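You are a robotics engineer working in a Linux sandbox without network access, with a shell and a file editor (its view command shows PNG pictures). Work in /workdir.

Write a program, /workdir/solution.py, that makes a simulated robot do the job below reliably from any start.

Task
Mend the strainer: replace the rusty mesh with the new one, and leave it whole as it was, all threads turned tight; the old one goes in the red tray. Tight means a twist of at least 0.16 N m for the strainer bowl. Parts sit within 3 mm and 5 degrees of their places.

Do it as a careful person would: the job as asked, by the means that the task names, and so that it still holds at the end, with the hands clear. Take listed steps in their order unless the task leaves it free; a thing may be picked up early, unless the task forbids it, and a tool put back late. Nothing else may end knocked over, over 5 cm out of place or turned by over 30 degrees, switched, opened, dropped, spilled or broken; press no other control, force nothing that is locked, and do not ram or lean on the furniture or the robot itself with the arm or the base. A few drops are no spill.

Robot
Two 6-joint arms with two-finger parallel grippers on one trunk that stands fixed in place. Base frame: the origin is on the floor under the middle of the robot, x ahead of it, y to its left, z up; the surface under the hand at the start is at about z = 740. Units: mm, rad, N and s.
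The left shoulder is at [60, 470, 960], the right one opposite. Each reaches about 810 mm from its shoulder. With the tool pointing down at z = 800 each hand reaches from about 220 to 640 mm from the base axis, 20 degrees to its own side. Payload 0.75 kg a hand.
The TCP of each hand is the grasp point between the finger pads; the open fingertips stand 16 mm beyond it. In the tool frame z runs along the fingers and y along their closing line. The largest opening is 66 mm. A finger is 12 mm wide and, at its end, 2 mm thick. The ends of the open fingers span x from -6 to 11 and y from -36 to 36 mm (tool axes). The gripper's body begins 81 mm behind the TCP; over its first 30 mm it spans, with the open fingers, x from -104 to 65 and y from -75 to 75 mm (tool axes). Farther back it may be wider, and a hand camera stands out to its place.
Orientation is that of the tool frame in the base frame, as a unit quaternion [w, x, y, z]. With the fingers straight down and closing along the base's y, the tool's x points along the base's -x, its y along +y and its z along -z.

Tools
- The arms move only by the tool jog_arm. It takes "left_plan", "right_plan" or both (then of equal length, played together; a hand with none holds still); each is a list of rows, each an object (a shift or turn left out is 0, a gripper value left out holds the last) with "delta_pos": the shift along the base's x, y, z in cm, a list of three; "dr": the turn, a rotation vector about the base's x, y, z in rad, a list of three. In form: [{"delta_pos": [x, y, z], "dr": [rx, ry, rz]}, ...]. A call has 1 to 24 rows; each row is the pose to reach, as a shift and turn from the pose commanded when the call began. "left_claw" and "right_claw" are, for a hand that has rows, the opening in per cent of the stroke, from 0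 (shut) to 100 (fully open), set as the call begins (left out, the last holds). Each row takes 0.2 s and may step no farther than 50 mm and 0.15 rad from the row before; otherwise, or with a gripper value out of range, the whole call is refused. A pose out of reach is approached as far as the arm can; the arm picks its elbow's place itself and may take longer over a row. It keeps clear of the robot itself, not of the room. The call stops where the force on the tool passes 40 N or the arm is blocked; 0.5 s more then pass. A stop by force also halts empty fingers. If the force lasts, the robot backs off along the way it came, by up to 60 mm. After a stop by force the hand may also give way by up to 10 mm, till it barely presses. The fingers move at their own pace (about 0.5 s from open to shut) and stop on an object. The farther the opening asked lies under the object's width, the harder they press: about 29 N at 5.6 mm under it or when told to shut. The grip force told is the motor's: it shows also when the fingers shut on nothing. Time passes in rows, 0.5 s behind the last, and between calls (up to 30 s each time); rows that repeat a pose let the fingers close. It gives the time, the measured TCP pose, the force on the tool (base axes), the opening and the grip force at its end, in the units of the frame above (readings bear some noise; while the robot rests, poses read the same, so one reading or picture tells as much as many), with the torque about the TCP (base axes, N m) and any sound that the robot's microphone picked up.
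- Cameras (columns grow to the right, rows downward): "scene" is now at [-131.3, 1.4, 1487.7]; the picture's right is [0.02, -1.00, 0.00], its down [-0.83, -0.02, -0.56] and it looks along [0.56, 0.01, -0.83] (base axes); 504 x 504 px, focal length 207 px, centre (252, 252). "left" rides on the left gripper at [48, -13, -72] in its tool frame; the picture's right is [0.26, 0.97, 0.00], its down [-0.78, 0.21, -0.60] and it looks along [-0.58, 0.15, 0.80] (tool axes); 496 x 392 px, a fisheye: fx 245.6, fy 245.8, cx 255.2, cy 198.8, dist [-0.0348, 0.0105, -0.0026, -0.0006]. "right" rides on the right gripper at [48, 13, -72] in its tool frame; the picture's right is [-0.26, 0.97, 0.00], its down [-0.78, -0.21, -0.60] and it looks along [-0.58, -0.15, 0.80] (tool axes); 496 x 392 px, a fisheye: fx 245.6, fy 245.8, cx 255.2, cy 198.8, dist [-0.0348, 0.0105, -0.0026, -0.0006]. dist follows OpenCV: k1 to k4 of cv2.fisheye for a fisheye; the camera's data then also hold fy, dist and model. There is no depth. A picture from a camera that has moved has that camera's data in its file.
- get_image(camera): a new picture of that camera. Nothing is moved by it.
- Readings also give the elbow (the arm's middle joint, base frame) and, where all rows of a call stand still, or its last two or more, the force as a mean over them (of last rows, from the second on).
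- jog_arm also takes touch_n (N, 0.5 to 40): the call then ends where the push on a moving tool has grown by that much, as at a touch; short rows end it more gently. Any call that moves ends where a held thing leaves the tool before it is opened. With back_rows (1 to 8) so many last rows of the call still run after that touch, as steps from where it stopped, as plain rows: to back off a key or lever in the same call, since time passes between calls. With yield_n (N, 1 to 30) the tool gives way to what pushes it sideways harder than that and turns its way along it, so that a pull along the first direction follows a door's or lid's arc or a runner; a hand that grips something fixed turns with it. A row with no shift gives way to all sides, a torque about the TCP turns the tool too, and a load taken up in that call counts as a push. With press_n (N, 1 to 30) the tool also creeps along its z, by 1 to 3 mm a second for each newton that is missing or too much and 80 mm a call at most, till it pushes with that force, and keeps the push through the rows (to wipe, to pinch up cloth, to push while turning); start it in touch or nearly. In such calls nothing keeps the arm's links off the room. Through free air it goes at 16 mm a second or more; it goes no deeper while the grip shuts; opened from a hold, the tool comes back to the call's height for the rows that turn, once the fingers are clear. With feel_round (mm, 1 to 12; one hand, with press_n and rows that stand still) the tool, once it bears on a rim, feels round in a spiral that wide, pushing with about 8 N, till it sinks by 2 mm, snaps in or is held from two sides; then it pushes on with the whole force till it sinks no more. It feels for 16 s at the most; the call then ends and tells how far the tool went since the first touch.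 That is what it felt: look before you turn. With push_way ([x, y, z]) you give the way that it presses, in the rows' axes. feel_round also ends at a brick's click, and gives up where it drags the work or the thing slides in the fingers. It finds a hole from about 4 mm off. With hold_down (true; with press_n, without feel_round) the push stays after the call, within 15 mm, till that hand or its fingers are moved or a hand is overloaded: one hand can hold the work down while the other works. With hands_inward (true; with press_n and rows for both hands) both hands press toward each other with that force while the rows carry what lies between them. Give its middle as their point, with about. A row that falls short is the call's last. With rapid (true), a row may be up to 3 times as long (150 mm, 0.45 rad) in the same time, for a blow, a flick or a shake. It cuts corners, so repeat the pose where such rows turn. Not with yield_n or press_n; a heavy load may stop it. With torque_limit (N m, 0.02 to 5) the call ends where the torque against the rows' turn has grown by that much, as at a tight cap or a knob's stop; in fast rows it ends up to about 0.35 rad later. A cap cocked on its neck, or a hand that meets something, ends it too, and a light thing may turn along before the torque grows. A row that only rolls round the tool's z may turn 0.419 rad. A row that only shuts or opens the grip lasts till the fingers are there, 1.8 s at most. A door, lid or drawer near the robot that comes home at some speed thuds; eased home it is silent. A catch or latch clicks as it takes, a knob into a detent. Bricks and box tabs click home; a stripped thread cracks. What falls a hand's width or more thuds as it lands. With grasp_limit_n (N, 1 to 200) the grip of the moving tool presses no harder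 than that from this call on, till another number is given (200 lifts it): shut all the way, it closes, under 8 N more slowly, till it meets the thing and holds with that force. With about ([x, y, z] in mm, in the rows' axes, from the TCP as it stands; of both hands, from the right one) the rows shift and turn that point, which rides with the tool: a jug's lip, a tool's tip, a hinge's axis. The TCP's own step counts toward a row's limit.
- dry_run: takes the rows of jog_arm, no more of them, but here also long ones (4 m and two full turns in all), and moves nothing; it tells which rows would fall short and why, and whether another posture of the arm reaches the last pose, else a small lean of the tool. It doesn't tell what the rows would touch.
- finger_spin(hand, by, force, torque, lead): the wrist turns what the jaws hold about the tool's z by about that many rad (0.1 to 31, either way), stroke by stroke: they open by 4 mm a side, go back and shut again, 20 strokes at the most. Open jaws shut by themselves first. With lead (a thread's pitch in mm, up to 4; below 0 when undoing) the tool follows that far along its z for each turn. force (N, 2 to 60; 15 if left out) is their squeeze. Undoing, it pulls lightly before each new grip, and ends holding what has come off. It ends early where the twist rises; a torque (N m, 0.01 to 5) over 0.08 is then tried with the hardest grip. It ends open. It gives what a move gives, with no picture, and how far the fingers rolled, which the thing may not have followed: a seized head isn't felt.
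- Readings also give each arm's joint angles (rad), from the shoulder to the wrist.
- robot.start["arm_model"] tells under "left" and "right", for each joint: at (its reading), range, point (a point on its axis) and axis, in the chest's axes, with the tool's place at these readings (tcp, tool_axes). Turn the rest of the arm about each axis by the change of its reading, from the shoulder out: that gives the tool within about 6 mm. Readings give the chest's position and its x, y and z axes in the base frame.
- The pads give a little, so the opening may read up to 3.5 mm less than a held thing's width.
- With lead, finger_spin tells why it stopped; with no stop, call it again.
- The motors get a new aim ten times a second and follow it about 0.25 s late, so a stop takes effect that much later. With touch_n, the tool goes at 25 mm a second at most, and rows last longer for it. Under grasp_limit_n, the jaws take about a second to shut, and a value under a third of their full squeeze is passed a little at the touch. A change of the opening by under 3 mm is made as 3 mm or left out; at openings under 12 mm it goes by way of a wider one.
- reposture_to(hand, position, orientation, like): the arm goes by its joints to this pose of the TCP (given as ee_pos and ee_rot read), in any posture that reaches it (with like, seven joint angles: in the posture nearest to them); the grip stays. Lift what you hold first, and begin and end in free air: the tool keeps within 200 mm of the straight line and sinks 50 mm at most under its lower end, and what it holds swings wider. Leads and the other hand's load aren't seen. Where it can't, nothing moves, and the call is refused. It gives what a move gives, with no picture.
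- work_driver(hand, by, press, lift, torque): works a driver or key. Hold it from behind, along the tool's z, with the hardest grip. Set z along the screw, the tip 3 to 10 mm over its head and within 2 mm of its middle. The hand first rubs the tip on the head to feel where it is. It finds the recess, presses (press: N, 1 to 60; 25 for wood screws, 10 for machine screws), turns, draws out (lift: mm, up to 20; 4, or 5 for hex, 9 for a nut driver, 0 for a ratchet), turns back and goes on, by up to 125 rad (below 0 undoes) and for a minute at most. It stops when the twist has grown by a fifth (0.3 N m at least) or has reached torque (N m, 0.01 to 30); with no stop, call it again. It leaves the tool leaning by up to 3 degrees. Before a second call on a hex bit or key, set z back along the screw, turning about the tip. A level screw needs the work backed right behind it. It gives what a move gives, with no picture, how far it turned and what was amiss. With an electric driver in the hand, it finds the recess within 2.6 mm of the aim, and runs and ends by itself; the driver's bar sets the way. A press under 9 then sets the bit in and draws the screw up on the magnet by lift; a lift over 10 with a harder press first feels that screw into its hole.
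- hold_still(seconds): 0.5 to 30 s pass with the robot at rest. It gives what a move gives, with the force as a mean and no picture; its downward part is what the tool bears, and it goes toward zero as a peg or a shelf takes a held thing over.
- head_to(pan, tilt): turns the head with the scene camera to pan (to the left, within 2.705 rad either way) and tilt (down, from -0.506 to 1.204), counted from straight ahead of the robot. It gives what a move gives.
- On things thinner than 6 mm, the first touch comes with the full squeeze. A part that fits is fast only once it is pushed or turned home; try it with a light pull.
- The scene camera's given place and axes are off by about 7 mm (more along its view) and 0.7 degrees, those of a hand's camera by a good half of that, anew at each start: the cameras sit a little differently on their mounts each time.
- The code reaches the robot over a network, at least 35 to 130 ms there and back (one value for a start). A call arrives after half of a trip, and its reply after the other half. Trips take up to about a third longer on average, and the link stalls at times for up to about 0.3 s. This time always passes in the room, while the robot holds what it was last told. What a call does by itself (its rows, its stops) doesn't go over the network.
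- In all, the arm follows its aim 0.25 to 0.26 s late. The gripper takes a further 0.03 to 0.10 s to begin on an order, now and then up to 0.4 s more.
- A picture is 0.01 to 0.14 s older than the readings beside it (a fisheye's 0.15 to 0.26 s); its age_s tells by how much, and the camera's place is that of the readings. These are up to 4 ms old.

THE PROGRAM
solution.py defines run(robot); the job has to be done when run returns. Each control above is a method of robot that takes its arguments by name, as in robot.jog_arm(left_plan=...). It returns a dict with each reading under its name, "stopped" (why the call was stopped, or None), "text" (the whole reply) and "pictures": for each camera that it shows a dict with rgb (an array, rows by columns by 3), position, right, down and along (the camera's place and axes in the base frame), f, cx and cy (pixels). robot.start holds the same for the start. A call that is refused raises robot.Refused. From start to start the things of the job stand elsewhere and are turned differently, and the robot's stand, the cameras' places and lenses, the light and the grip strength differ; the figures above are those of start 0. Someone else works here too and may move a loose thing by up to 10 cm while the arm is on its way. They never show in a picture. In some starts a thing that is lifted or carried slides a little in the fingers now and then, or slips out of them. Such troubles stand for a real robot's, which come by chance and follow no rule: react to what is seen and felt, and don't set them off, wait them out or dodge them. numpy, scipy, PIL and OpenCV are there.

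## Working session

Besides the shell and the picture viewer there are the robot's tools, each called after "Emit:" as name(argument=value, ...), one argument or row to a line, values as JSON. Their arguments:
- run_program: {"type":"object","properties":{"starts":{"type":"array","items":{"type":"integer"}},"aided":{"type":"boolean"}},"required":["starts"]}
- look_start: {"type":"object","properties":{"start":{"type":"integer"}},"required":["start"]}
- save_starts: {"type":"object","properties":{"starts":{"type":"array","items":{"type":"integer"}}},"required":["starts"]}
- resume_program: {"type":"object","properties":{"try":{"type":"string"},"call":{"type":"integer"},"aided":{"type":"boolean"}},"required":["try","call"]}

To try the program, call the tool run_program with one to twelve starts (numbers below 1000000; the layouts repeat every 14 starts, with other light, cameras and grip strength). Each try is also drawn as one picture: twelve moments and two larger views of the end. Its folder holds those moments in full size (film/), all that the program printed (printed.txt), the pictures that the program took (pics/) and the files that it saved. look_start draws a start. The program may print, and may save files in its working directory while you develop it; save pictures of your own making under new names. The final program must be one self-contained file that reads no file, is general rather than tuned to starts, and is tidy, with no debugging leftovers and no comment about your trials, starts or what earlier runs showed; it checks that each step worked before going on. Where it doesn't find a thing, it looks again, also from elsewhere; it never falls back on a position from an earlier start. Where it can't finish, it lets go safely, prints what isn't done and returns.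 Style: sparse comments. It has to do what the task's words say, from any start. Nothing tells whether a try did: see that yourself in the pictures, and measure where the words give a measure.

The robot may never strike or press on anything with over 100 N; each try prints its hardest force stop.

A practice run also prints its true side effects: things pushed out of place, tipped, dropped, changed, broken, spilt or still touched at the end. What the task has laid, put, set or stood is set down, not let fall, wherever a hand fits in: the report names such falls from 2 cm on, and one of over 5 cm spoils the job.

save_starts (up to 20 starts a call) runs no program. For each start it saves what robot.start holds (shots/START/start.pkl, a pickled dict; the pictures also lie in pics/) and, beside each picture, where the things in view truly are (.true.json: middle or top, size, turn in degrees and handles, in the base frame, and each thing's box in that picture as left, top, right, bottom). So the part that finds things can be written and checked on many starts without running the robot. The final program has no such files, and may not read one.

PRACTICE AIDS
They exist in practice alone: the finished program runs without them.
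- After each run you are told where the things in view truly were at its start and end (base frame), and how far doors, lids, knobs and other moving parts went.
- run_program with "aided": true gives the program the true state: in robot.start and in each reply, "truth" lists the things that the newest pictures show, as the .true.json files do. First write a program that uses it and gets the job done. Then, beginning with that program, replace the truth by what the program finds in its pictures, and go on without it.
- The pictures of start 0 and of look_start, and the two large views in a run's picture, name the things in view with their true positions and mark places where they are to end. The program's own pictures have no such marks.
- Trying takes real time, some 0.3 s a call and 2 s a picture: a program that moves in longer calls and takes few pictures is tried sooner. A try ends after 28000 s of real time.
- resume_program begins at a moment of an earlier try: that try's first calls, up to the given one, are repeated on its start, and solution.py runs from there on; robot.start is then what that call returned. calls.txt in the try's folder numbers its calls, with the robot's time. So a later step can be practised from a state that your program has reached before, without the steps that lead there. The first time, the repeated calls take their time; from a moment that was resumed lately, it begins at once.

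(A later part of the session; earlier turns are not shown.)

```bash
cd /workdir && wc -l src/*.py && cat build.sh && cat src/70_job.py
```

```text
   82 src/10_geometry.py
  458 src/20_vision.py
  130 src/30_shapes.py
  274 src/40_arm.py
  272 src/50_bench.py
  265 src/60_hands.py
  410 src/70_job.py
   61 src/dev_base.py
   80 src/dev_proxy.py
    1 src/none.py
   23 src/x1.py
   16 src/x2.py
   24 src/x3.py
   19 src/x4.py
 2115 total
#!/bin/sh
# usage: build.sh [dev files...]
cd /workdir; cat src/[0-9][0-9]_*.py > solution.py
if [ $# -gt 0 ]; then cat src/dev_proxy.py >> solution.py; for f in "$@"; do cat src/$f.py >> solution.py; done; fi
python3 -m py_compile solution.py


# ---------------------------------------------------------------- the job

THREAD = 6 * math.pi
ROLL = 2.8
STIFF, TIGHT = 0.42, 0.5


class Job(Handler):
    def __init__(self, robot):
        super().__init__(robot)
        self.screwed = THREAD

    def see_both(self, view):
        """The held part's pose in the head's frame."""
        part = self.right.held
        P = self.see_held(self.right, view)
        rel = inverse(self.see_head(view, [] if part in self.stack else [(part.shape, P)])) @ P
        O = turn((bearing(self.H[:3, 0]) - self.right.outward(self.H[:3, 3])) * Z)
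        note("rel", part.name, O @ rel[:3, 3], (O @ rel[:3, 2])[:2] * 57.3)
        return rel

    def count_as_on(self, part):
        """Note that the part now rests loosely on the head."""
        self.stack.append(part)
        part.level = part.loose
        if part is self.bowl:
            self.screwed = 0.0

    def count_turn(self, by):
        self.screwed = max(0.0, self.screwed + by)
        self.bowl.level = np.interp(self.screwed, [0, THREAD], [self.bowl.loose, self.bowl.seat])

    def foot_height(self):
        return apply(inverse(self.H) @ self.right.tool, self.right.grasp[:3, 3])[2]

    def lift_clear(self, part):
        """Draw the held part straight up along the head's axis."""
        arm = self.right
        for height in (part.entry + 4, part.clear + 15):
            if self.foot_height() < height - 3:
                rel = inverse(self.H) @ arm.tool @ arm.grasp
                G = shifted(arm.tool, self.H[:3, :3] @ (height * Z - apply(rel, part.hold * Z) + part.hold * Z))
                arm.move(arm.in_reach(G), step=8, free=False)
                note("lifted", height - self.foot_height())

    def steady(self, part):
        """Hold the head down by a corner of its plate with the left hand, well away from the part."""
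        arm, above = self.left, apply(self.H, (part.level + part.hold + 90) * Z)

        def worth(G):
            apart = np.linalg.norm(apply(G, HAND) - above, axis=1).min()
            return min(1, 2 * arm.comfort(G), self.clearance(G, fingers=SHUT) / 10) * min(apart, 140)

        poses = [hand_pose(corner, arm.outward(corner) + swing, tilt) @ pose(R=turn(roll * Z))
                 for corner in apply(grounded(self.H), rectangle(71, 46, PLATE))
                 for swing in (0, 0.4, -0.4, 0.8, -0.8, 1.2, -1.2) for tilt in (0.45, 0.6, 0.75, 0.3)
                 for roll in (1.6, -1.6, 2.6, -2.6)]
        poses = [G for G in sorted(poses, key=worth, reverse=True)[:20] if worth(G) > 50 and self.way(arm, G)]
        if not poses:
            raise Trouble("the left hand cannot get at the strainer's plate")
        note("steady", worth(poses[0]), apply(inverse(grounded(self.H)) @ poses[0], TIP), math.acos(-poses[0][2, 2]))
        arm.grip(0)
        self.travel(arm, shifted(poses[0], 15 * Z))
        self.steadied = True
        arm.move(shifted(poses[0], -3 * Z), step=4, free=False)
        for force in (5, 10, 15):
            arm.push(-force * Z)
            note("bear", arm.miss(poses[0], TIP))
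        if abs(arm.miss(poses[0], TIP)[2]) > 9:
            raise Trouble("the left hand missed the strainer's plate")

    def let_up(self):
        if self.steadied:
            self.rest(self.right)
            self.rest(self.left)
            self.steadied = False

    def unsnap(self):
        """Pull at a snapped part harder and harder; False if it holds, or brings the head up with it."""
        arm, start = self.right, self.foot_height()
        heavy, give = (21, 5) if self.steadied else (15, 1.5)
        self.link.sounds = ""
        for force in np.arange(3.5, 27, 2.5):
            arm.push(force * Z)
            risen = self.foot_height() - start
            note("pull", force, risen)
            if "pop" in self.link.sounds or force < heavy and risen > 5:
                return True
            if force > heavy and risen > give:
                break
        return False

    def comes_free(self):
        """Lift a loose part a little, and a little more; False if it stays down."""
        G, start = self.right.tool, self.foot_height()
        for height in (8, 12, 16):
            self.right.move(shifted(G, height * Z), step=3, free=False)
            note("pull", height, self.foot_height() - start)
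            if self.foot_height() > start + 5:
                return True
        return False

    def take_off(self, part, later=()):
        arm = self.right
        if part.stuck:
            self.steady(part)
        self.see_both(self.pick_upright(arm, part, [*self.head_places(part), *later]))
        if not (self.unsnap() if part.snaps else self.comes_free()):
            arm.push(-2 * Z)
            part.stuck = part.snaps
            if part is self.bowl:
                self.count_turn(1.0)
            raise Trouble(f"the {part.name} does not come off")
        self.stack.remove(part)
        self.see_both(arm.look())
        self.lift_clear(part)
        self.let_up()

    def remove(self, part):
        if part in self.stack:
            self.take_off(part)
            self.park(self.right)

    def grip_bowl(self, roll):
        """Turn the open hand to this roll, centre it on the bowl and shut it."""
        arm = self.right

        def centred(view):
            R = aligned(arm.tool, -Z)[:3, :3]
            return arm.in_reach(pose(apply(self.see_head(view), (SEAT + 60) * Z), R))

        arm.grip(arm.STROKE)
        arm.roll(roll - arm.q[5])
        self.align(arm, centred, 1.5, np.zeros(3), upward=7)
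        if not arm.close_on(self.bowl.width):
            raise Trouble("the fingers missed the bowl")

    def reach_for_bowl(self):
        arm = self.right

        def grip(T):
            point = apply(T, 60 * Z)
            return arm.in_reach(pose(point, attitude(arm.outward(point))))

        self.hover(arm, self.bowl, grip)
        arm.move(grip(self.bowl.T))

    def leave_bowl(self):
        self.right.relax()
        self.right.grip(self.right.STROKE)
        self.right.roll(-self.right.q[5])
        self.rise(self.right, 75)

    def undo_stroke(self, gently):
        """Turn the bowl back by one stroke; gives the turn, or 0 if the bowl resists."""
        arm = self.right
        self.grip_bowl(ROLL)
        before = arm.q[5]
        try:
            if gently and arm.roll(-0.45, 0.05) > STIFF:
                return 0.0
            arm.roll(-ROLL - arm.q[5], 0.3, torque_limit=STIFF)
        except Stopped:
            return 0.0
        finally:
            self.count_turn(arm.q[5] - before)
        return before - arm.q[5]

    def unscrew(self):
        self.reach_for_bowl()
        needed, done = self.screwed + 3, 0.0
        while done < needed:
            turned = self.undo_stroke(gently=not done)
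            note("stroke", turned, self.link.readings["right_moment"][2])
            if not turned:
                break
            done += turned
        self.leave_bowl()

    def remove_bowl(self):
        if self.bowl in self.stack and self.screwed > 0:
            self.unscrew()
        self.remove(self.bowl)

    def in_tray(self, part):
        return part in self.loose_parts() and np.all(np.abs(apply(inverse(self.tray.T), part.middle)[:2]) < [55, 45])

    def tray_floor(self):
        return at_height(self.tray.T[:3, 3], TABLE + 4)

    def discard(self):
        arm, part = self.right, self.old
        if self.in_tray(part):
            return
        (self.take_off if part in self.stack else self.take_up)(part, [self.tray_floor()])
        for _ in range(3):
            place, swing = self.choose(arm, [self.tray_floor()], -10)
            self.travel(arm, self.holding_at(arm, place + 50 * Z, swing=swing))
            view = arm.look()
            if self.sees_tray(view, [(part.shape, self.see_held(arm, view))]):
                break
            self.tray.T = self.scan(self.tray)[1]
        else:
            raise Trouble("the tray is not where it seems to be")
        self.set_down(arm, self.tray_floor(), swing)
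        if not self.in_tray(part):
            raise Trouble("the rusty mesh is not in the tray")

    def take_up(self, part, later=()):
        self.make_handy(part)
        self.pick_upright(self.right, part, later or self.head_places(part))
        self.rise(self.right, 30)

    def hold_over(self, height, tolerance):
        """Bring the held part's foot onto the head's axis at this height."""
        arm = self.right

        def goal(view=None):
            if view:
                self.see_both(view)
            return self.holding_at(arm, apply(self.H, height * Z), self.H[:3, 2])

        arm.move(goal())
        self.align(arm, goal, tolerance, arm.grasp[:3, 3])

    def lower_onto(self, part):
        """Lower the held part in stages, circling wider and wider where it sticks; True once it is down."""
        arm = self.right
        for stage in sorted({max(height, part.loose - 3) for height in (part.entry - 6, part.entry - 15, 0)}, reverse=True):
            rel = inverse(self.H) @ arm.tool @ arm.grasp
            guided = rel[2, 3] < part.entry
            step = at_height(-apply(rel, guided * part.hold * Z), stage - rel[2, 3])
            goal = shifted(arm.tool, self.H[:3, :3] @ step)
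            for radius in (0, 2, 3.5) if guided else (0, 2, 3.5, 5):
                circle = [shifted(goal, radius * heading(k * math.pi / 5)) for k in range(11 if radius else 0)]
                arm.move(*circle, goal, step=6, free=False)
                note("work", stage, radius, self.foot_height())
                if self.foot_height() < max(stage + 3, part.loose + 4.5):
                    break
            else:
                return False
            self.see_both(arm.look())
        return True

    def put_on(self, part):
        arm = self.right
        self.take_up(part)
        self.travel(arm, self.holding_at(arm, apply(self.H, (part.clear + 20) * Z)))
        self.hold_over(part.clear + 12, 2.5)
        for _ in range(3):
            self.hold_over(part.entry + 5, 1.3)
            if self.lower_onto(part):
                return self.count_as_on(part)
            self.see_both(arm.look())
        raise Trouble(f"the {part.name} does not go on")

    def press_home(self, part):
        """Press the gripped part harder and harder until it snaps in; else try it with a light pull."""
        arm = self.right
        self.link.sounds = ""
        for force in np.arange(5, 31, 2.5):
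            arm.push(-force * Z)
            note("press", force, self.foot_height())
            if "snap" in self.link.sounds:
                return
        home = self.foot_height()
        arm.push(4 * Z)
        if self.foot_height() > home + 2.5:
            arm.push(-2 * Z)
            raise Trouble(f"the {part.name} does not snap in")

    def fit(self, part):
        arm = self.right
        if part not in self.stack:
            self.put_on(part)
        elif part.snaps:
            self.pick_upright(arm, part, self.head_places(part))
        if part.snaps:
            self.press_home(part)
            part.level = part.seat
        if arm.held:
            self.release(arm)
        self.see_head(arm.look())

    def screw_stroke(self):
        """Turn the bowl on by one stroke, the slower the nearer the thread's end; True once it is tight."""
        arm, twist, firm = self.right, 0.0, 0.0
        self.grip_bowl(-ROLL)
        arm.push(-3 * Z)
        while arm.q[5] < ROLL - (0 if twist > 0.15 else 0.1):
            before = arm.q[5]
            step = 0.03 if twist > 0.15 else 0.12 if self.screwed > THREAD - 1.8 else 0.9
            twist = arm.roll(min(step, ROLL + 0.05 - before), 0.3)
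            self.count_turn(arm.q[5] - before)
            firm = firm + step if twist > 0.15 else 0.0
            note("screw", self.screwed, twist)
            if twist > TIGHT or firm > 0.8 and twist > 0.25:
                return True
        return False

    def fit_bowl(self):
        if self.bowl not in self.stack:
            self.fit(self.bowl)
        self.reach_for_bowl()
        tight = False
        while not tight and self.screwed < THREAD + 8:
            tight = self.screw_stroke()
        self.leave_bowl()
        if not tight or self.screwed < THREAD - 3:
            self.remove_bowl()
            raise Trouble("the bowl did not take the thread")

    def finish(self):
        self.see_head(self.look_down(self.H[:3, 3], 90, 200))
        view = self.look_down(self.old.middle, 50, 110)
        if not self.sees_tray(view, [(TUBE, self.see_part(view, self.old))]):
            self.tray.T = self.scan(self.tray)[1]
        self.discard()
        for arm in self.arms:
            self.rest(arm)

    def free_hands(self):
        """Leave both hands empty and up, with what they held set down."""
        for arm in self.arms:
            part = arm.held
            if part and not arm.holds:
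                part.T, part.lost, arm.held = arm.tool @ arm.grasp, True, None
            elif part in self.stack:
                self.release(arm)
            elif part:
                if flat(arm.tool[:3, 3] - self.H[:3, 3]) < 50:
                    self.lift_clear(part)
                self.let_up()
                self.park(arm)
            if apply(arm.tool, TIP)[2] < TABLE + 200:
                arm.grip(arm.STROKE)
                self.rise(arm, TABLE + 200 - apply(arm.tool, TIP)[2])
            self.let_up()

    def lies_seated(self, part):
        """Whether a part that slipped over the head has dropped onto its seat."""
        if part.T is None or flat(part.middle - self.H[:3, 3]) > 50:
            return False
        view = self.look_down(self.H[:3, 3], 70, 190)
        T = self.see_head(view, [(part.shape, self.H @ pose(part.loose * Z))]) @ pose(part.loose * Z)
        fit = track(view, part, T, 3, lean=0.03)
        note("seated", fit.p - T[:3, 3], fit.score, fit.weakest)
        return fit.weakest > SURE and np.linalg.norm(fit.p - T[:3, 3]) < 8

    def recover(self):
        """Free the hands and find again whatever has moved."""
        self.free_hands()
        if not self.surveyed:
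            self.survey()
        if self.head_lost:
            self.locate_head()
        for part in self.parts:
            if part.lost and part not in self.stack:
                if self.lies_seated(part):
                    self.count_as_on(part)
                else:
                    self.locate(part)
            part.lost = False

    def attempt(self, name, step):
        for retry in range(5):
            try:
                if retry:
                    self.recover()
                step()
                return True
            except Trouble as trouble:
                print(f"While {name}: {trouble}.")
        return False

    def give_up(self):
        try:
            self.free_hands()
            for arm in self.arms:
                self.rest(arm)
        except Trouble as trouble:
            print(f"While letting go: {trouble}.")

    def steps(self):
        return [("finding the strainer", self.survey),
                ("sighting it with the left hand", lambda: self.calibrate(self.left)),
                ("sighting it with the right hand", lambda: self.calibrate(self.right)),
                ("fetching the new mesh", lambda: self.make_handy(self.new)),
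                ("taking off the cover", lambda: self.remove(self.cover)),
                ("taking off the bowl", self.remove_bowl),
                ("taking off the keeper", lambda: self.remove(self.keeper)),
                ("putting the rusty mesh in the tray", self.discard),
                ("putting on the new mesh", lambda: self.fit(self.new)),
                ("pressing on the keeper", lambda: self.fit(self.keeper)),
                ("screwing on the bowl", self.fit_bowl),
                ("pressing on the cover", lambda: self.fit(self.cover)),
                ("checking the work", self.finish)]


def run(robot):
    job = Job(robot)
    steps = job.steps()
    for k, (name, step) in enumerate(steps):
        if not job.attempt(name, step):
            job.give_up()
            print("Not done:", "; ".join(name for name, _ in steps[k:]) + ".")
            return
    print("The strainer is mended.")
```

```bash
cd /workdir && cat src/60_hands.py
```

```text
# ---------------------------------------------------------------- picking and placing

GRIPS = sorted((0.6 * abs(tilt - 0.28) + 0.2 * abs(swing), tilt, swing)
               for tilt in (-0.5, -0.25, *np.arange(0, 0.78, 0.07)) for swing in (0, 0.5, -0.5, 1, -1, 1.5, -1.5))
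STEEPEST, LEAN = 0.78, 0.62


class Handler(Bench):
    """Picking parts up, standing them upright and setting them down."""

    def grip_pose(self, arm, part, T, tilt, swing=0.0):
        point = apply(T, part.hold * Z)
        return hand_pose(point, arm.outward(point) + swing, tilt, T[:3, 2])

    def best_grip(self, arm, part, place, later, routed=False):
        """How well (above 0 if at all) the arm takes the part at place and holds it at later places; tilt; swing."""
        best = (-99, -99, 0.0, 0.0)
        for cost, tilt, swing in GRIPS:
            if 1 - cost < best[0]:
                break
            G = self.grip_pose(arm, part, pose(place), tilt, swing)
            gap = self.hands_apart(G) / 2.5 if part in self.stack else self.clearance(G, part)
            worth = min(arm.comfort(G), (gap - 4) / 16)
            if worth - cost > best[0]:
                poses = [self.grip_pose(arm, part, pose(p), tilt) for p in later]
                worth = min(worth, *map(arm.comfort, poses + [shifted(G, 60 * Z)] * (part not in self.stack)))
            if worth - cost > best[0] and (not routed or worth < 0 or self.way(arm, G)):
                best = worth - cost, worth, tilt, swing
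        return best[1:]

    def head_places(self, part):
        return [apply(self.H, z * Z) for z in (part.seat, part.clear + 15)]

    def handiness(self, part, place):
        """How well the right hand can take the part from there to the head: above 0 if at all."""
        worth, tilt, _ = self.best_grip(self.right, part, place, self.head_places(part))
        return min(worth - 0.2, (0.6 - tilt) / 0.3, 1 + 5 * tilt)

    def places(self, part, arm, margin=22):
        """Bare places for a part, in the arm's reach and well apart from the others; the handy ones first."""
        points = self.ground.points[::4, ::4].reshape(-1, 3)
        room, depth = (grid[::4, ::4].ravel() for grid in (self.ground.room, self.ground.depth))

        def distance(p):
            return np.hypot(*(points - p)[:, :2].T)

        room = np.min([room] + [distance(place) - radius for place, radius, _ in self.obstacles(part)], 0)
        room -= max(part.radius, part.height / 2 * self.lays(arm))
        fit = (room > margin) & (depth > 85) & self.ground.open_at(points) & (np.abs(distance(arm.shoulder) - 470) < 210)
        for other in self.loose_parts(part):
            fit &= distance(other.middle) > 63 + margin + part.radius + other.radius
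        for place in self.shunned:
            fit &= distance(place) > 50
        cost = distance(self.H[:3, 3]) - 4 * np.minimum(room, 60) + 3 * np.maximum(distance(self.right.shoulder) - 590, 0)
        found = [k for k in np.argsort(cost) if fit[k]]
        handy = np.zeros(len(points))
        handy[found[:120]] = [self.handiness(part, points[k]) for k in found[:120]]
        cost += 1e3 * (handy < 0.2) - 300 * np.minimum(handy, 0.8)
        return [points[k] for k in sorted(found, key=cost.__getitem__)]

    def align(self, arm, goal, tolerance, point=TIP, tries=3, upward=2.5):
        """Look and move until the hand is at the pose that goal makes of a picture."""
        for k in range(tries + 1):
            G = goal(arm.look())
            miss = arm.miss(G, point)
            twist = np.linalg.norm(turn_of(G[:3, :3] @ arm.tool[:3, :3].T))
            note("align", miss, twist * 57.3)
            if flat(miss) < tolerance and abs(miss[2]) < max(upward, tolerance) and twist < 0.02 * tolerance or k == tries:
                return G
            if flat(miss) > 25:
                self.travel(arm, G)
            else:
                arm.move(G)

    def hover(self, arm, part, grip):
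        """Bring the open fingers over a part; grip gives the tool's pose for a pose of the part."""
        if part in self.stack:
            part.T = self.H @ pose(part.level * Z)
        arm.grip(part.span + 24)
        top = part.T[2, 3] + (part.height if part.upright else part.radius)
        above = top + 22 - apply(grip(part.T), TIP)[2]
        self.travel(arm, arm.in_reach(shifted(grip(part.T), (above + 8) * Z)))
        self.align(arm, lambda view: arm.in_reach(shifted(grip(self.see_part(view, part)), above * Z)), 3.5, upward=12)

    def pick(self, arm, part, grip):
        self.hover(arm, part, grip)
        arm.move(grip(part.T))
        self.align(arm, lambda view: grip(self.see_part(view, part)), 1.2, upward=1.5, tries=4)
        if not arm.close_on(part.span):
            part.lost = part not in self.stack
            raise Trouble(f"the fingers missed the {part.name}")
        arm.held, arm.grasp = part, inverse(arm.tool) @ part.T
        view = arm.look()
        self.see_held(arm, view)
        return view

    def pick_upright(self, arm, part, later):
        """Take a standing part with a grip that also serves at the later places."""
        place = apply(self.H, part.level * Z) if part in self.stack else part.T[:3, 3]
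        worth, tilt, swing = self.best_grip(arm, part, place, later, routed=True)
        note("grip", part.name, worth, tilt, swing)
        return self.pick(arm, part, lambda T: self.grip_pose(arm, part, T, tilt, swing))

    def rise(self, arm, by, free=True):
        arm.move(arm.in_reach(shifted(arm.tool, by * Z)), step=15, free=free)

    def release(self, arm):
        part = arm.held
        part.T = arm.tool @ arm.grasp
        arm.relax()
        arm.grip(arm.span + 20)
        arm.held = None
        self.rise(arm, part.T[2, 3] + part.height + 22 - apply(arm.tool, TIP)[2])

    def holding_at(self, arm, place, axis=Z, swing=0.0):
        """The tool's pose that has the held part's foot at place, the hand swung that far from facing outward.

        The part stands along axis, or as nearly so as the hand can tilt; where that is too little, it lies.
        """
        yaw, tilt = arm.outward(place) + swing, math.acos(-arm.grasp[2, 2])
        if tilt < STEEPEST + 0.08:
            G = aligned(arm.tool @ arm.grasp, axis) @ inverse(arm.grasp)
            R = turn(wrap(yaw - facing(G)) * axis) @ G[:3, :3]
        else:
            R = attitude(yaw, min(STEEPEST, tilt - arm.held.lying_pitch * self.lays(arm)))
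        return pose(place - R @ arm.grasp[:3, 3], R)

    def lays(self, arm):
        """Whether the held part is too far from upright in the fingers to be stood up."""
        return arm.held is not None and math.acos(-arm.grasp[2, 2]) > arm.held.lying_pitch - 0.3

    def resting_at(self, arm, place, swing):
        """The tool's pose that has the held part's middle over place and its lowest point as high."""
        G = self.holding_at(arm, place, swing=swing)
        axis = (G @ arm.grasp)[:3, 2]
        lowest = min(z * axis[2] - r * flat(axis) for r, z in arm.held.shape.rims)
        return shifted(G, -at_height(axis * arm.held.height / 2, lowest))

    def set_down(self, arm, place, swing):
        """Lower the held part until the hand lags behind its aim, and let go."""
        part, lag = arm.held, 0.0

        def holding(height):
            return self.resting_at(arm, place + height * Z, swing)

        self.travel(arm, holding(35))
        self.see_held(arm, arm.look())
        for height in (18, 9, *range(0, -25, -3)):
            arm.move(holding(height), step=5, free=False)
            before, lag = lag, -arm.miss(holding(height), arm.grasp[:3, 3])[2]
            note("down", height, lag)
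            if lag > max(2.5, before + 1):
                if height + lag > 8:
                    self.see_held(arm, arm.look())
                if -arm.miss(holding(0), arm.grasp[:3, 3])[2] < 8 + 4 * (lag > 6):
                    laid = self.lays(arm)
                    self.release(arm)
                    if not laid:
                        part.T = pose(place) @ pose(R=aligned(part.T)[:3, :3])
                    return self.see_part(arm.look(), part)
                if lag > 12:
                    break
        self.shunned.append(place)
        raise Trouble(f"the {part.name} did not touch down")

    def fallen_grip(self, part, T, lean, roll=0.0, bank=0.0):
        """The tool's pose for taking a fallen part at T: leaning over its top, rolled, and banked about its axis."""
        along = T[:3, 2] if flat(T[:3, 2]) > 0.5 else T[:3, 0]
        G = hand_pose(apply(T, part.waist[0] * Z), bearing(along) + roll, -lean, tip=TIP - (3.5 if bank else 7) * Z)
        return T @ pose(R=turn(bank * Z)) @ inverse(T) @ G

    def ease(self, arm, part, G):
        """Above 0 where the arm can take a fallen part with the tool at G."""
        tips = apply(G, TIP + np.outer([-1, 1], (part.waist[1] / 2 + 13) * Y))
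        return min(arm.comfort(G), arm.comfort(shifted(G, 45 * Z)), self.clearance(G, part) / 10,
                   (tips[:, 2].min() - TABLE - 1) / 3)

    def choose(self, arm, places, gap):
        """The first of the places at which the arm can set the held part down with ease, and the hand's swing there.

        A part that has to be laid down is to point so that it can be stood up next.
        """
        part, lays = arm.held, self.lays(arm)
        swings = (0.9, -0.9, 2.2, -2.2, 1.6, -1.6, 0) if lays else (0, 0.7, -0.7, 1.2, -1.2)
        for (least, then), swing, place in itertools.product(((0.75, 0.55), (0.3, 0.1), (0.1, -np.inf)), swings, places):
            G = self.resting_at(arm, place, swing)
            if lays and self.ease(arm, part, self.fallen_grip(part, G @ arm.grasp, LEAN)) < then:
                continue
            if (all(arm.comfort(shifted(G, up * Z)) > least for up in (-6, 35, 70))
                    and self.clearance(G, part) > gap and self.way(arm, shifted(G, -20 * Z))):
                note("park", place, swing, least, lays)
                return place, swing
        raise Trouble(f"there is no room to put the {part.name} down")

    def park(self, arm):
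        """Set the held part down on a bare place; on a cramped one if need be."""
        try:
            choice = self.choose(arm, self.places(arm.held, arm), 12)
        except Trouble:
            choice = self.choose(arm, self.places(arm.held, arm, margin=0), 8)
        self.set_down(arm, *choice)

    def erect(self, part):
        """Take a fallen part with the hand leaning over its top, and stand it up; False if no hand can get at it.

        A part that does not allow that is taken in some other way and laid down so that it does.
        """
        ways = [part.T]
        if part.shape is TUBE:
            ways += [part.T @ pose(part.height * Z, turn(math.pi * X))]
        elif part.T[2, 2] < -0.9:
            ways += [part.T @ pose(R=turn(k * math.pi / 4 * Z)) for k in range(1, 8)]

        def merit(T, arm, lean, roll, bank):
            G = self.fallen_grip(part, T, lean, roll, bank)
            ease, twist = self.ease(arm, part, G), abs(wrap(facing(G) - arm.outward(part.middle)))
            return (ease > 0.1) * (1 + ease + (0.6 if lean == LEAN else -0.2 * abs(lean)) - 0.7 * abs(bank) - 0.05 * twist)

        options = [(T, arm, lean, roll, bank) for T in ways for arm in self.arms
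                   for lean, roll in ((LEAN, 0), (0, 0), (0, math.pi), (0.3, 0), (-0.3, 0), (-0.6, 0))
                   for bank in (0, 0.28, -0.28, 0.55, -0.55)]
        for T, arm, *style in sorted(options, key=lambda option: -merit(*option)):
            if merit(T, arm, *style) > 0 and self.way(arm, self.fallen_grip(part, T, *style)):
                note("erect", part.name, arm.side, merit(T, arm, *style), style)
                part.T = T
                self.pick(arm, part, lambda T: self.fallen_grip(part, T, *style))
                self.rise(arm, 40)
                self.park(arm)
                return True
        return False

    def shift(self, part):
        """Carry a standing part to a better place; False if neither hand can get at it."""
        here, options = part.T[:3, 3], []
        self.shunned.append(here)
        for arm in self.arms:
            for place in self.places(part, arm)[:8] if flat(here - arm.shoulder) < 760 else []:
                options.append((self.best_grip(arm, part, here, [place], routed=True)[0], arm, place))
        worth, arm, place = max(options, key=lambda option: min(option[0], 0.75), default=(0, None, None))
        note("shift", part.name, worth, arm and arm.side)
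        if worth > 0:
            self.pick_upright(arm, part, [place])
            self.rise(arm, 30)
            self.park(arm)
        return worth > 0

    def bring_near(self, part):
        """Move the part to where the right hand can use it, or else a neighbour that is in the way."""
        near = [other for other in self.loose_parts(part)
                if other.upright and other is not self.old and flat(other.middle - part.middle) < 160]
        near.sort(key=lambda other: flat(other.middle - part.middle))
        if not any(self.shift(one) for one in [part] * int(part.upright) + near):
            raise Trouble(f"neither hand can get at the {part.name}")

    def make_handy(self, part):
        if part.T is None:
            self.locate(part)
        for _ in range(5):
            if part.upright and self.handiness(part, part.T[:3, 3]) >= 0:
                return
            if part.upright or not self.erect(part):
                self.bring_near(part)
        raise Trouble(f"the {part.name} cannot be brought within the right hand's reach")
```

```bash
cd /workdir && cat src/10_geometry.py src/40_arm.py
```

```text
"""Mend the strainer: take it apart, swap the rusty mesh for the new one, rebuild it."""
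import contextlib
import copy
import itertools
import math

import cv2
import numpy as np
from scipy.spatial.transform import Rotation

X, Y, Z = np.eye(3)
TABLE = 740.0


class Trouble(Exception):
    """A step did not work."""


class Stopped(Trouble):
    """A move ended early."""


def turn(vector):
    return Rotation.from_rotvec(vector).as_matrix()


def turn_of(R):
    return Rotation.from_matrix(R).as_rotvec()


def unit(v):
    return v / (np.linalg.norm(v, axis=-1, keepdims=True) + 1e-12)


def heading(yaw):
    return np.array([math.cos(yaw), math.sin(yaw), 0.0])


def bearing(v):
    return math.atan2(v[1], v[0])


def wrap(angle, period=2 * math.pi):
    return (angle + period / 2) % period - period / 2


def between(a, b):
    """The least turn that takes direction a to direction b, as a rotation vector."""
    axis = np.cross(a, b)
    return unit(axis) * math.atan2(np.linalg.norm(axis), a @ b)


def pose(p=(0, 0, 0), R=np.eye(3)):
    T = np.eye(4)
    T[:3, :3], T[:3, 3] = R, p
    return T


def inverse(T):
    return pose(-T[:3, :3].T @ T[:3, 3], T[:3, :3].T)


def apply(T, points):
    return np.asarray(points, float) @ T[:3, :3].T + T[:3, 3]


def shifted(T, step):
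    return pose(step) @ T


def attitude(yaw, tilt=0.0):
    """Tool axes: fingers down, then swung outward by tilt toward the heading yaw."""
    return turn(yaw * Z) @ turn(-tilt * Y) @ np.diag([-1.0, 1.0, -1.0])


def aligned(T, axis=Z):
    """T, turned the least way that lays its z along axis."""
    return pose(T[:3, 3], turn(between(T[:3, 2], axis)) @ T[:3, :3])


def flat(v):
    return math.hypot(v[0], v[1])


# ---------------------------------------------------------------- the arms

TIP = np.array([3.0, 0, 16])
HAND = np.array([[x, y, z] for x in np.linspace(-104, 65, 8) for y in np.linspace(-75, 75, 7) for z in (-81, -111)]
                + [[70, y, -60] for y in (-30, 0, 30)] + [[x, y, -170] for x in (-45, 45) for y in (-45, 0, 45)])
FINGERS = np.array([[x, side * y, z] for side in (-1, 1) for x, y, z in ((3, 30, 16), (12, 42, -10), (-23, 45, -45))])
SHUT = np.array([[x, side * y, z] for side in (-1, 1) for x, y, z in ((12, 13, -10), (-23, 20, -45))])


class Link:
    """The robot, with its newest readings and the sounds heard since they were last cleared."""

    def __init__(self, robot):
        self.robot, self.readings, self.sounds = robot, dict(robot.start), ""

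    def call(self, name, **arguments):
        try:
            reply = getattr(self.robot, name)(**arguments)
        except self.robot.Refused as refusal:
            raise Trouble(f"{name} was refused: {refusal}") from None
        self.readings.update(reply)
        self.sounds += str(reply.get("heard") or "")
        return reply

    def picture(self, camera):
        return self.call("get_image", camera=camera)["pictures"][camera]


class Arm:
    """One arm, moved in joint terms so that the play in its joints can be led."""

    JOINTS = [0, 1, 3, 4, 5, 6]
    PLAY = np.array([2.4, 11.3, 6.8, 2.6, 2.8, 1.7]) * 1e-3
    STIFFNESS = np.array([230, 230, 230, 150, 150, 9]) * 1e3
    SAG = 4.4e-5
    STROKE = 66.0

    def __init__(self, link, side):
        self.link, self.side = link, side
        start = link.readings
        model = start["arm_model"][side]
        chest = np.array(start["chest position"], float)
        self.home = np.array(model["at"])[self.JOINTS]
        self.limits = np.array(model["range"])[self.JOINTS]
        self.pivots = np.array(model["point"])[self.JOINTS] + chest
        self.axes = unit(np.array(model["axis"], float)[self.JOINTS])
        u, _, v = np.linalg.svd(np.array(model["tool_axes"]).T)
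        self.home_tool = pose(np.array(model["tcp"]) + chest, u @ v)
        along = self.home_tool[:3, 2]
        self.axes[5], self.pivots[5] = np.sign(self.axes[5] @ along) * along, self.home_tool[:3, 3]
        self.shoulder = self.pivots[1]
        self.hand_length = np.linalg.norm(self.home_tool[:3, 3] - self.pivots[4])
        self.upper = np.linalg.norm(self.pivots[2] - self.pivots[1])
        self.fore = np.linalg.norm(self.pivots[4] - self.pivots[2])
        self.bias, self.offset, self.trim = np.zeros(6), np.zeros(3), np.zeros(6)
        self.aim = self.hung(self.q)
        self.held = self.grasp = self.span = None
        self.mount = inverse(self.reading()) @ View.given(start["pictures"][side])

    def forward(self, q):
        T, axes, pivots = np.eye(4), [], []
        for axis, pivot, R in zip(self.axes, self.pivots, turn(self.axes * (q - self.home)[:, None])):
            axes.append(T[:3, :3] @ axis)
            pivots.append(apply(T, pivot))
            T = T @ pose(pivot - R @ pivot, R)
        T = T @ self.home_tool
        return T, np.r_[np.cross(axes, T[:3, 3] - np.array(pivots)).T, np.array(axes).T]

    def solve(self, goal, q):
        """Joint angles near q for a tool pose, or None."""
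        scale = np.array([1, 1, 1, 200, 200, 200.0])
        for _ in range(30):
            T, J = self.forward(q)
            miss = np.r_[goal[:3, 3] - T[:3, 3], turn_of(goal[:3, :3] @ T[:3, :3].T)] * scale
            if np.abs(miss).max() < 0.02:
                return q
            J = J * scale[:, None]
            step = np.linalg.solve(J.T @ J + 4 * np.eye(6), J.T @ miss)
            q = q + step / max(1, np.abs(step).max() / 0.4)
        return None

    def reading(self):
        w, x, y, z = self.link.readings[self.side + "_ee_rot"]
        return pose(self.link.readings[self.side + "_ee_pos"], Rotation.from_quat([x, y, z, w]).as_matrix())

    @property
    def q(self):
        coarse = np.array(self.link.readings[self.side + "_joint angles"])[self.JOINTS]
        fine = self.solve(self.reading(), coarse)
        return coarse if fine is None else fine

    def tool_at(self, q):
        return shifted(self.forward(q + self.bias)[0], self.offset)

    @property
    def tool(self):
        return self.tool_at(self.q)

    @property
    def width(self):
        return self.link.readings[self.side + "_grip_width"]

    def outward(self, p):
        return bearing(p - self.shoulder)

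    def wrist(self, T):
        """The wrist's place from the shoulder."""
        return T[:3, 3] - self.hand_length * T[:3, 2] - self.offset - self.shoulder

    def slack(self, T):
        """How much farther the wrist could be from the shoulder."""
        bend = self.limits[2, 0] + self.bias[2]
        return math.hypot(self.upper + self.fore * math.cos(bend), self.fore * math.sin(bend)) - np.linalg.norm(self.wrist(T))

    def comfort(self, T):
        """1 where the arm is not stretched, straight at the wrist or at its own stand; below 0 where it cannot work."""
        wrist = self.wrist(T)
        far = np.linalg.norm(wrist)
        opening = math.acos(np.clip((far ** 2 + self.fore ** 2 - self.upper ** 2) / (2 * far * self.fore), -1, 1))
        pitch = math.atan2(wrist[2], flat(wrist)) - opening
        bend = np.linalg.norm(between(math.cos(pitch) * heading(bearing(wrist)) + math.sin(pitch) * Z, T[:3, 2]))
        body = apply(T, HAND)
        ahead = (body[:, 0] - np.interp(body[:, 2], [825, 865], [168, 140])).min()
        return min(1.0, (self.slack(T) - 8) / 20, (bend - 0.15) / 0.25, (1.95 - bend) / 0.2, (far - 170) / 40, ahead / 20)

    def in_reach(self, T):
        """T, drawn toward the shoulder if it is too far."""
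        while self.slack(T) < 10 and flat(self.wrist(T)) > 100:
            T = shifted(T, -3 * heading(bearing(self.wrist(T))))
        return T

    def calibrate(self, sightings):
        """Fit the joints' errors to sightings (joint readings, pose in the camera) of one upright thing."""
        spread = np.array([0.015, 0.02, 0.025, 0.045, 0.03, 0.03, 6, 6, 12, 1e3, 1e3])
        weights = np.array([1, 1, 1, 100, 100])
        x = np.zeros(11)
        for _ in range(4):
            rows, misses = [np.diag(1 / spread)], [-x / spread]
            for q, seen in sightings:
                T, J = self.forward(q + x[:6])
                thing = T @ self.mount @ seen
                point, axis = apply(thing, 100 * Z), thing[:3, 2]
                row = np.zeros((5, 11))
                row[:3, :6] = J[:3] + np.cross(J[3:].T, point - T[:3, 3]).T
                row[3:, :6] = np.cross(J[3:].T, axis).T[:2]
                row[:3, 6:9], row[:2, 9:] = np.eye(3), -np.eye(2)
                rows.append(row * weights[:, None])
                misses.append(np.r_[np.r_[x[9:], TABLE + 100] - point - x[6:9], -axis[:2]] * weights)
            x += np.linalg.lstsq(np.concatenate(rows), np.concatenate(misses), rcond=None)[0]
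        self.bias, self.offset = x[:6], x[6:9]
        return np.abs(misses[1:]).max()

    def route(self, goals, step=30.0):
        """Joint readings along straight lines through the goals; None if out of reach or the wrist would flip."""
        q = self.q + self.bias
        T, path = self.forward(q)[0], []
        for goal in goals:
            goal = shifted(goal, -self.offset)
            shift, twist = goal[:3, 3] - T[:3, 3], turn_of(goal[:3, :3] @ T[:3, :3].T)
            n = max(1, math.ceil(np.linalg.norm(shift) / step), math.ceil(np.linalg.norm(twist) / 0.1))
            for k in range(1, n + 1):
                q = self.solve(pose(T[:3, 3] + shift * k / n, turn(twist * k / n) @ T[:3, :3]), q)
                if q is None or q[4] < 0.1 or np.any(np.clip(q - self.bias, *self.limits.T) != q - self.bias):
                    return None
                path.append(q - self.bias)
            T = goal
        return path

    def hung(self, q):
        """The aim at which the joints hang at q, amid their play."""
        return q + self.trim + np.array([0, self.SAG * self.forward(q)[1][2, 1], 0, 0, 0, 0])

    def send(self, aims, **options):
        """Command a series of joint aims."""
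        rows = [self.forward(self.aim)[0]]
        for T in (self.forward(aim)[0] for aim in aims):
            last = rows[-1]
            shift, twist = T[:3, 3] - last[:3, 3], turn_of(T[:3, :3] @ last[:3, :3].T)
            rolls = np.linalg.norm(shift) < 1e-3 and np.linalg.norm(np.cross(twist, T[:3, 2])) < 1e-4
            n = max(1, math.ceil(np.linalg.norm(shift) / 48),
                    math.ceil(np.linalg.norm(twist) / (0.41 if rolls else 0.14)))
            rows += [pose(last[:3, 3] + shift * k / n, turn(twist * k / n) @ last[:3, :3]) for k in range(1, n + 1)]
        for first in range(0, len(rows) - 1, 24):
            base = rows[first]
            plan = [{"delta_pos": ((T[:3, 3] - base[:3, 3]) / 10).tolist(),
                     "dr": turn_of(T[:3, :3] @ base[:3, :3].T).tolist()} for T in rows[first + 1:first + 25]]
            reply = self.link.call("jog_arm", **{self.side + "_plan": plan}, **options)
            if reply["stopped"]:
                self.aim = (self.q + self.hung(self.q)) / 2
                raise Stopped(f"the {self.side} arm was stopped: {reply['stopped']}")
            if "out of reach" in reply["text"]:
                self.aim = self.hung(self.q)
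                if np.linalg.norm((self.forward(self.aim)[0] - rows[-1])[:3, 3]) > 20:
                    raise Stopped(f"the {self.side} arm fell short")
                return
        self.aim = aims[-1]

    def follow(self, path, free=True):
        """Run through joint readings, each joint led by its play in the way it has to go.

        After a move in free air, what is missed goes into the trim; what is too much for that corrects the aim.
        """
        q = self.q
        moving = np.abs(np.array(path) - q).max(0) > 7e-4
        path = [np.where(moving, goal, q) for goal in path]
        last = path[-1] - (path[-2] if len(path) > 1 else q)
        if np.abs(last).max() > 0.02:
            path[-1:] = [path[-1] - 0.35 * last, path[-1] - 0.08 * last, path[-1]]
        lead, aims = self.aim - self.hung(q), []
        for goal in path:
            way = np.clip((goal - q) / 3e-4, -1, 1)
            new = np.clip(lead + np.abs(way) * (np.sign(way) * self.PLAY - lead), -self.PLAY, self.PLAY)
            if not aims and np.abs(new - lead).max() > 0.006:
                aims.append(self.hung(q) + new)
            q, lead = goal, new
            aims.append(self.hung(q) + lead)
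        self.send(aims + aims[-1:] * 2)
        if free:
            miss = np.clip(q - self.q, -0.025, 0.025)
            wanted = self.trim + miss - 0.5 * np.clip(miss, -0.005, 0.005)
            self.trim = np.clip(wanted, -0.015, 0.015)
            self.aim = self.aim - wanted + self.trim

    def move(self, *goals, step=12.0, free=True):
        path = self.route(goals, step)
        if path is None:
            raise Trouble(f"the {self.side} arm cannot reach {np.round(goals[-1][:3, 3])}")
        self.follow(path, free)

    def miss(self, goal, point=(0, 0, 0)):
        return apply(goal, point) - apply(self.tool, point)

    def relax(self):
        """Aim at where the joints are, so that they push neither way."""
        self.send([self.hung(self.q)])

    def push(self, force):
        """Bear on what the hand touches with this force, and no more to the sides than need be."""
        q = self.q
        torque = self.forward(q)[1][:3].T @ force
        aim = self.hung(q) + torque / self.STIFFNESS + self.PLAY * np.clip(torque / 300, -1, 1)
        self.send([aim] * 3)

    def roll(self, by, pace=0.4, **options):
        """Turn the hand about its own axis; gives the twist that then works against it."""
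        n = max(1, math.ceil(abs(by) / pace))
        self.send([self.aim + np.eye(6)[5] * by * k / n for k in range(1, n + 1)], **options)
        return math.copysign(1, by) * self.link.readings[self.side + "_moment"][2]

    def grip(self, width):
        claw = float(np.clip(100 * width / self.STROKE, 0, 100))
        self.link.call("jog_arm", **{self.side + "_plan": [{}, {}], self.side + "_claw": claw})

    def close_on(self, span):
        """Shut the fingers; True if they meet something that wide."""
        self.relax()
        self.grip(0)
        self.span = span
        note("gripped", self.width)
        return self.holds

    @property
    def holds(self):
        return abs(self.width - self.span) < 4

    def view(self, picture, q):
        view = View(picture, self.tool_at(q) @ self.mount)
        mask_fingers(view, self.tool_at(q), self.width)
        return view

    def look(self):
        return self.view(self.link.picture(self.side), self.q)
```

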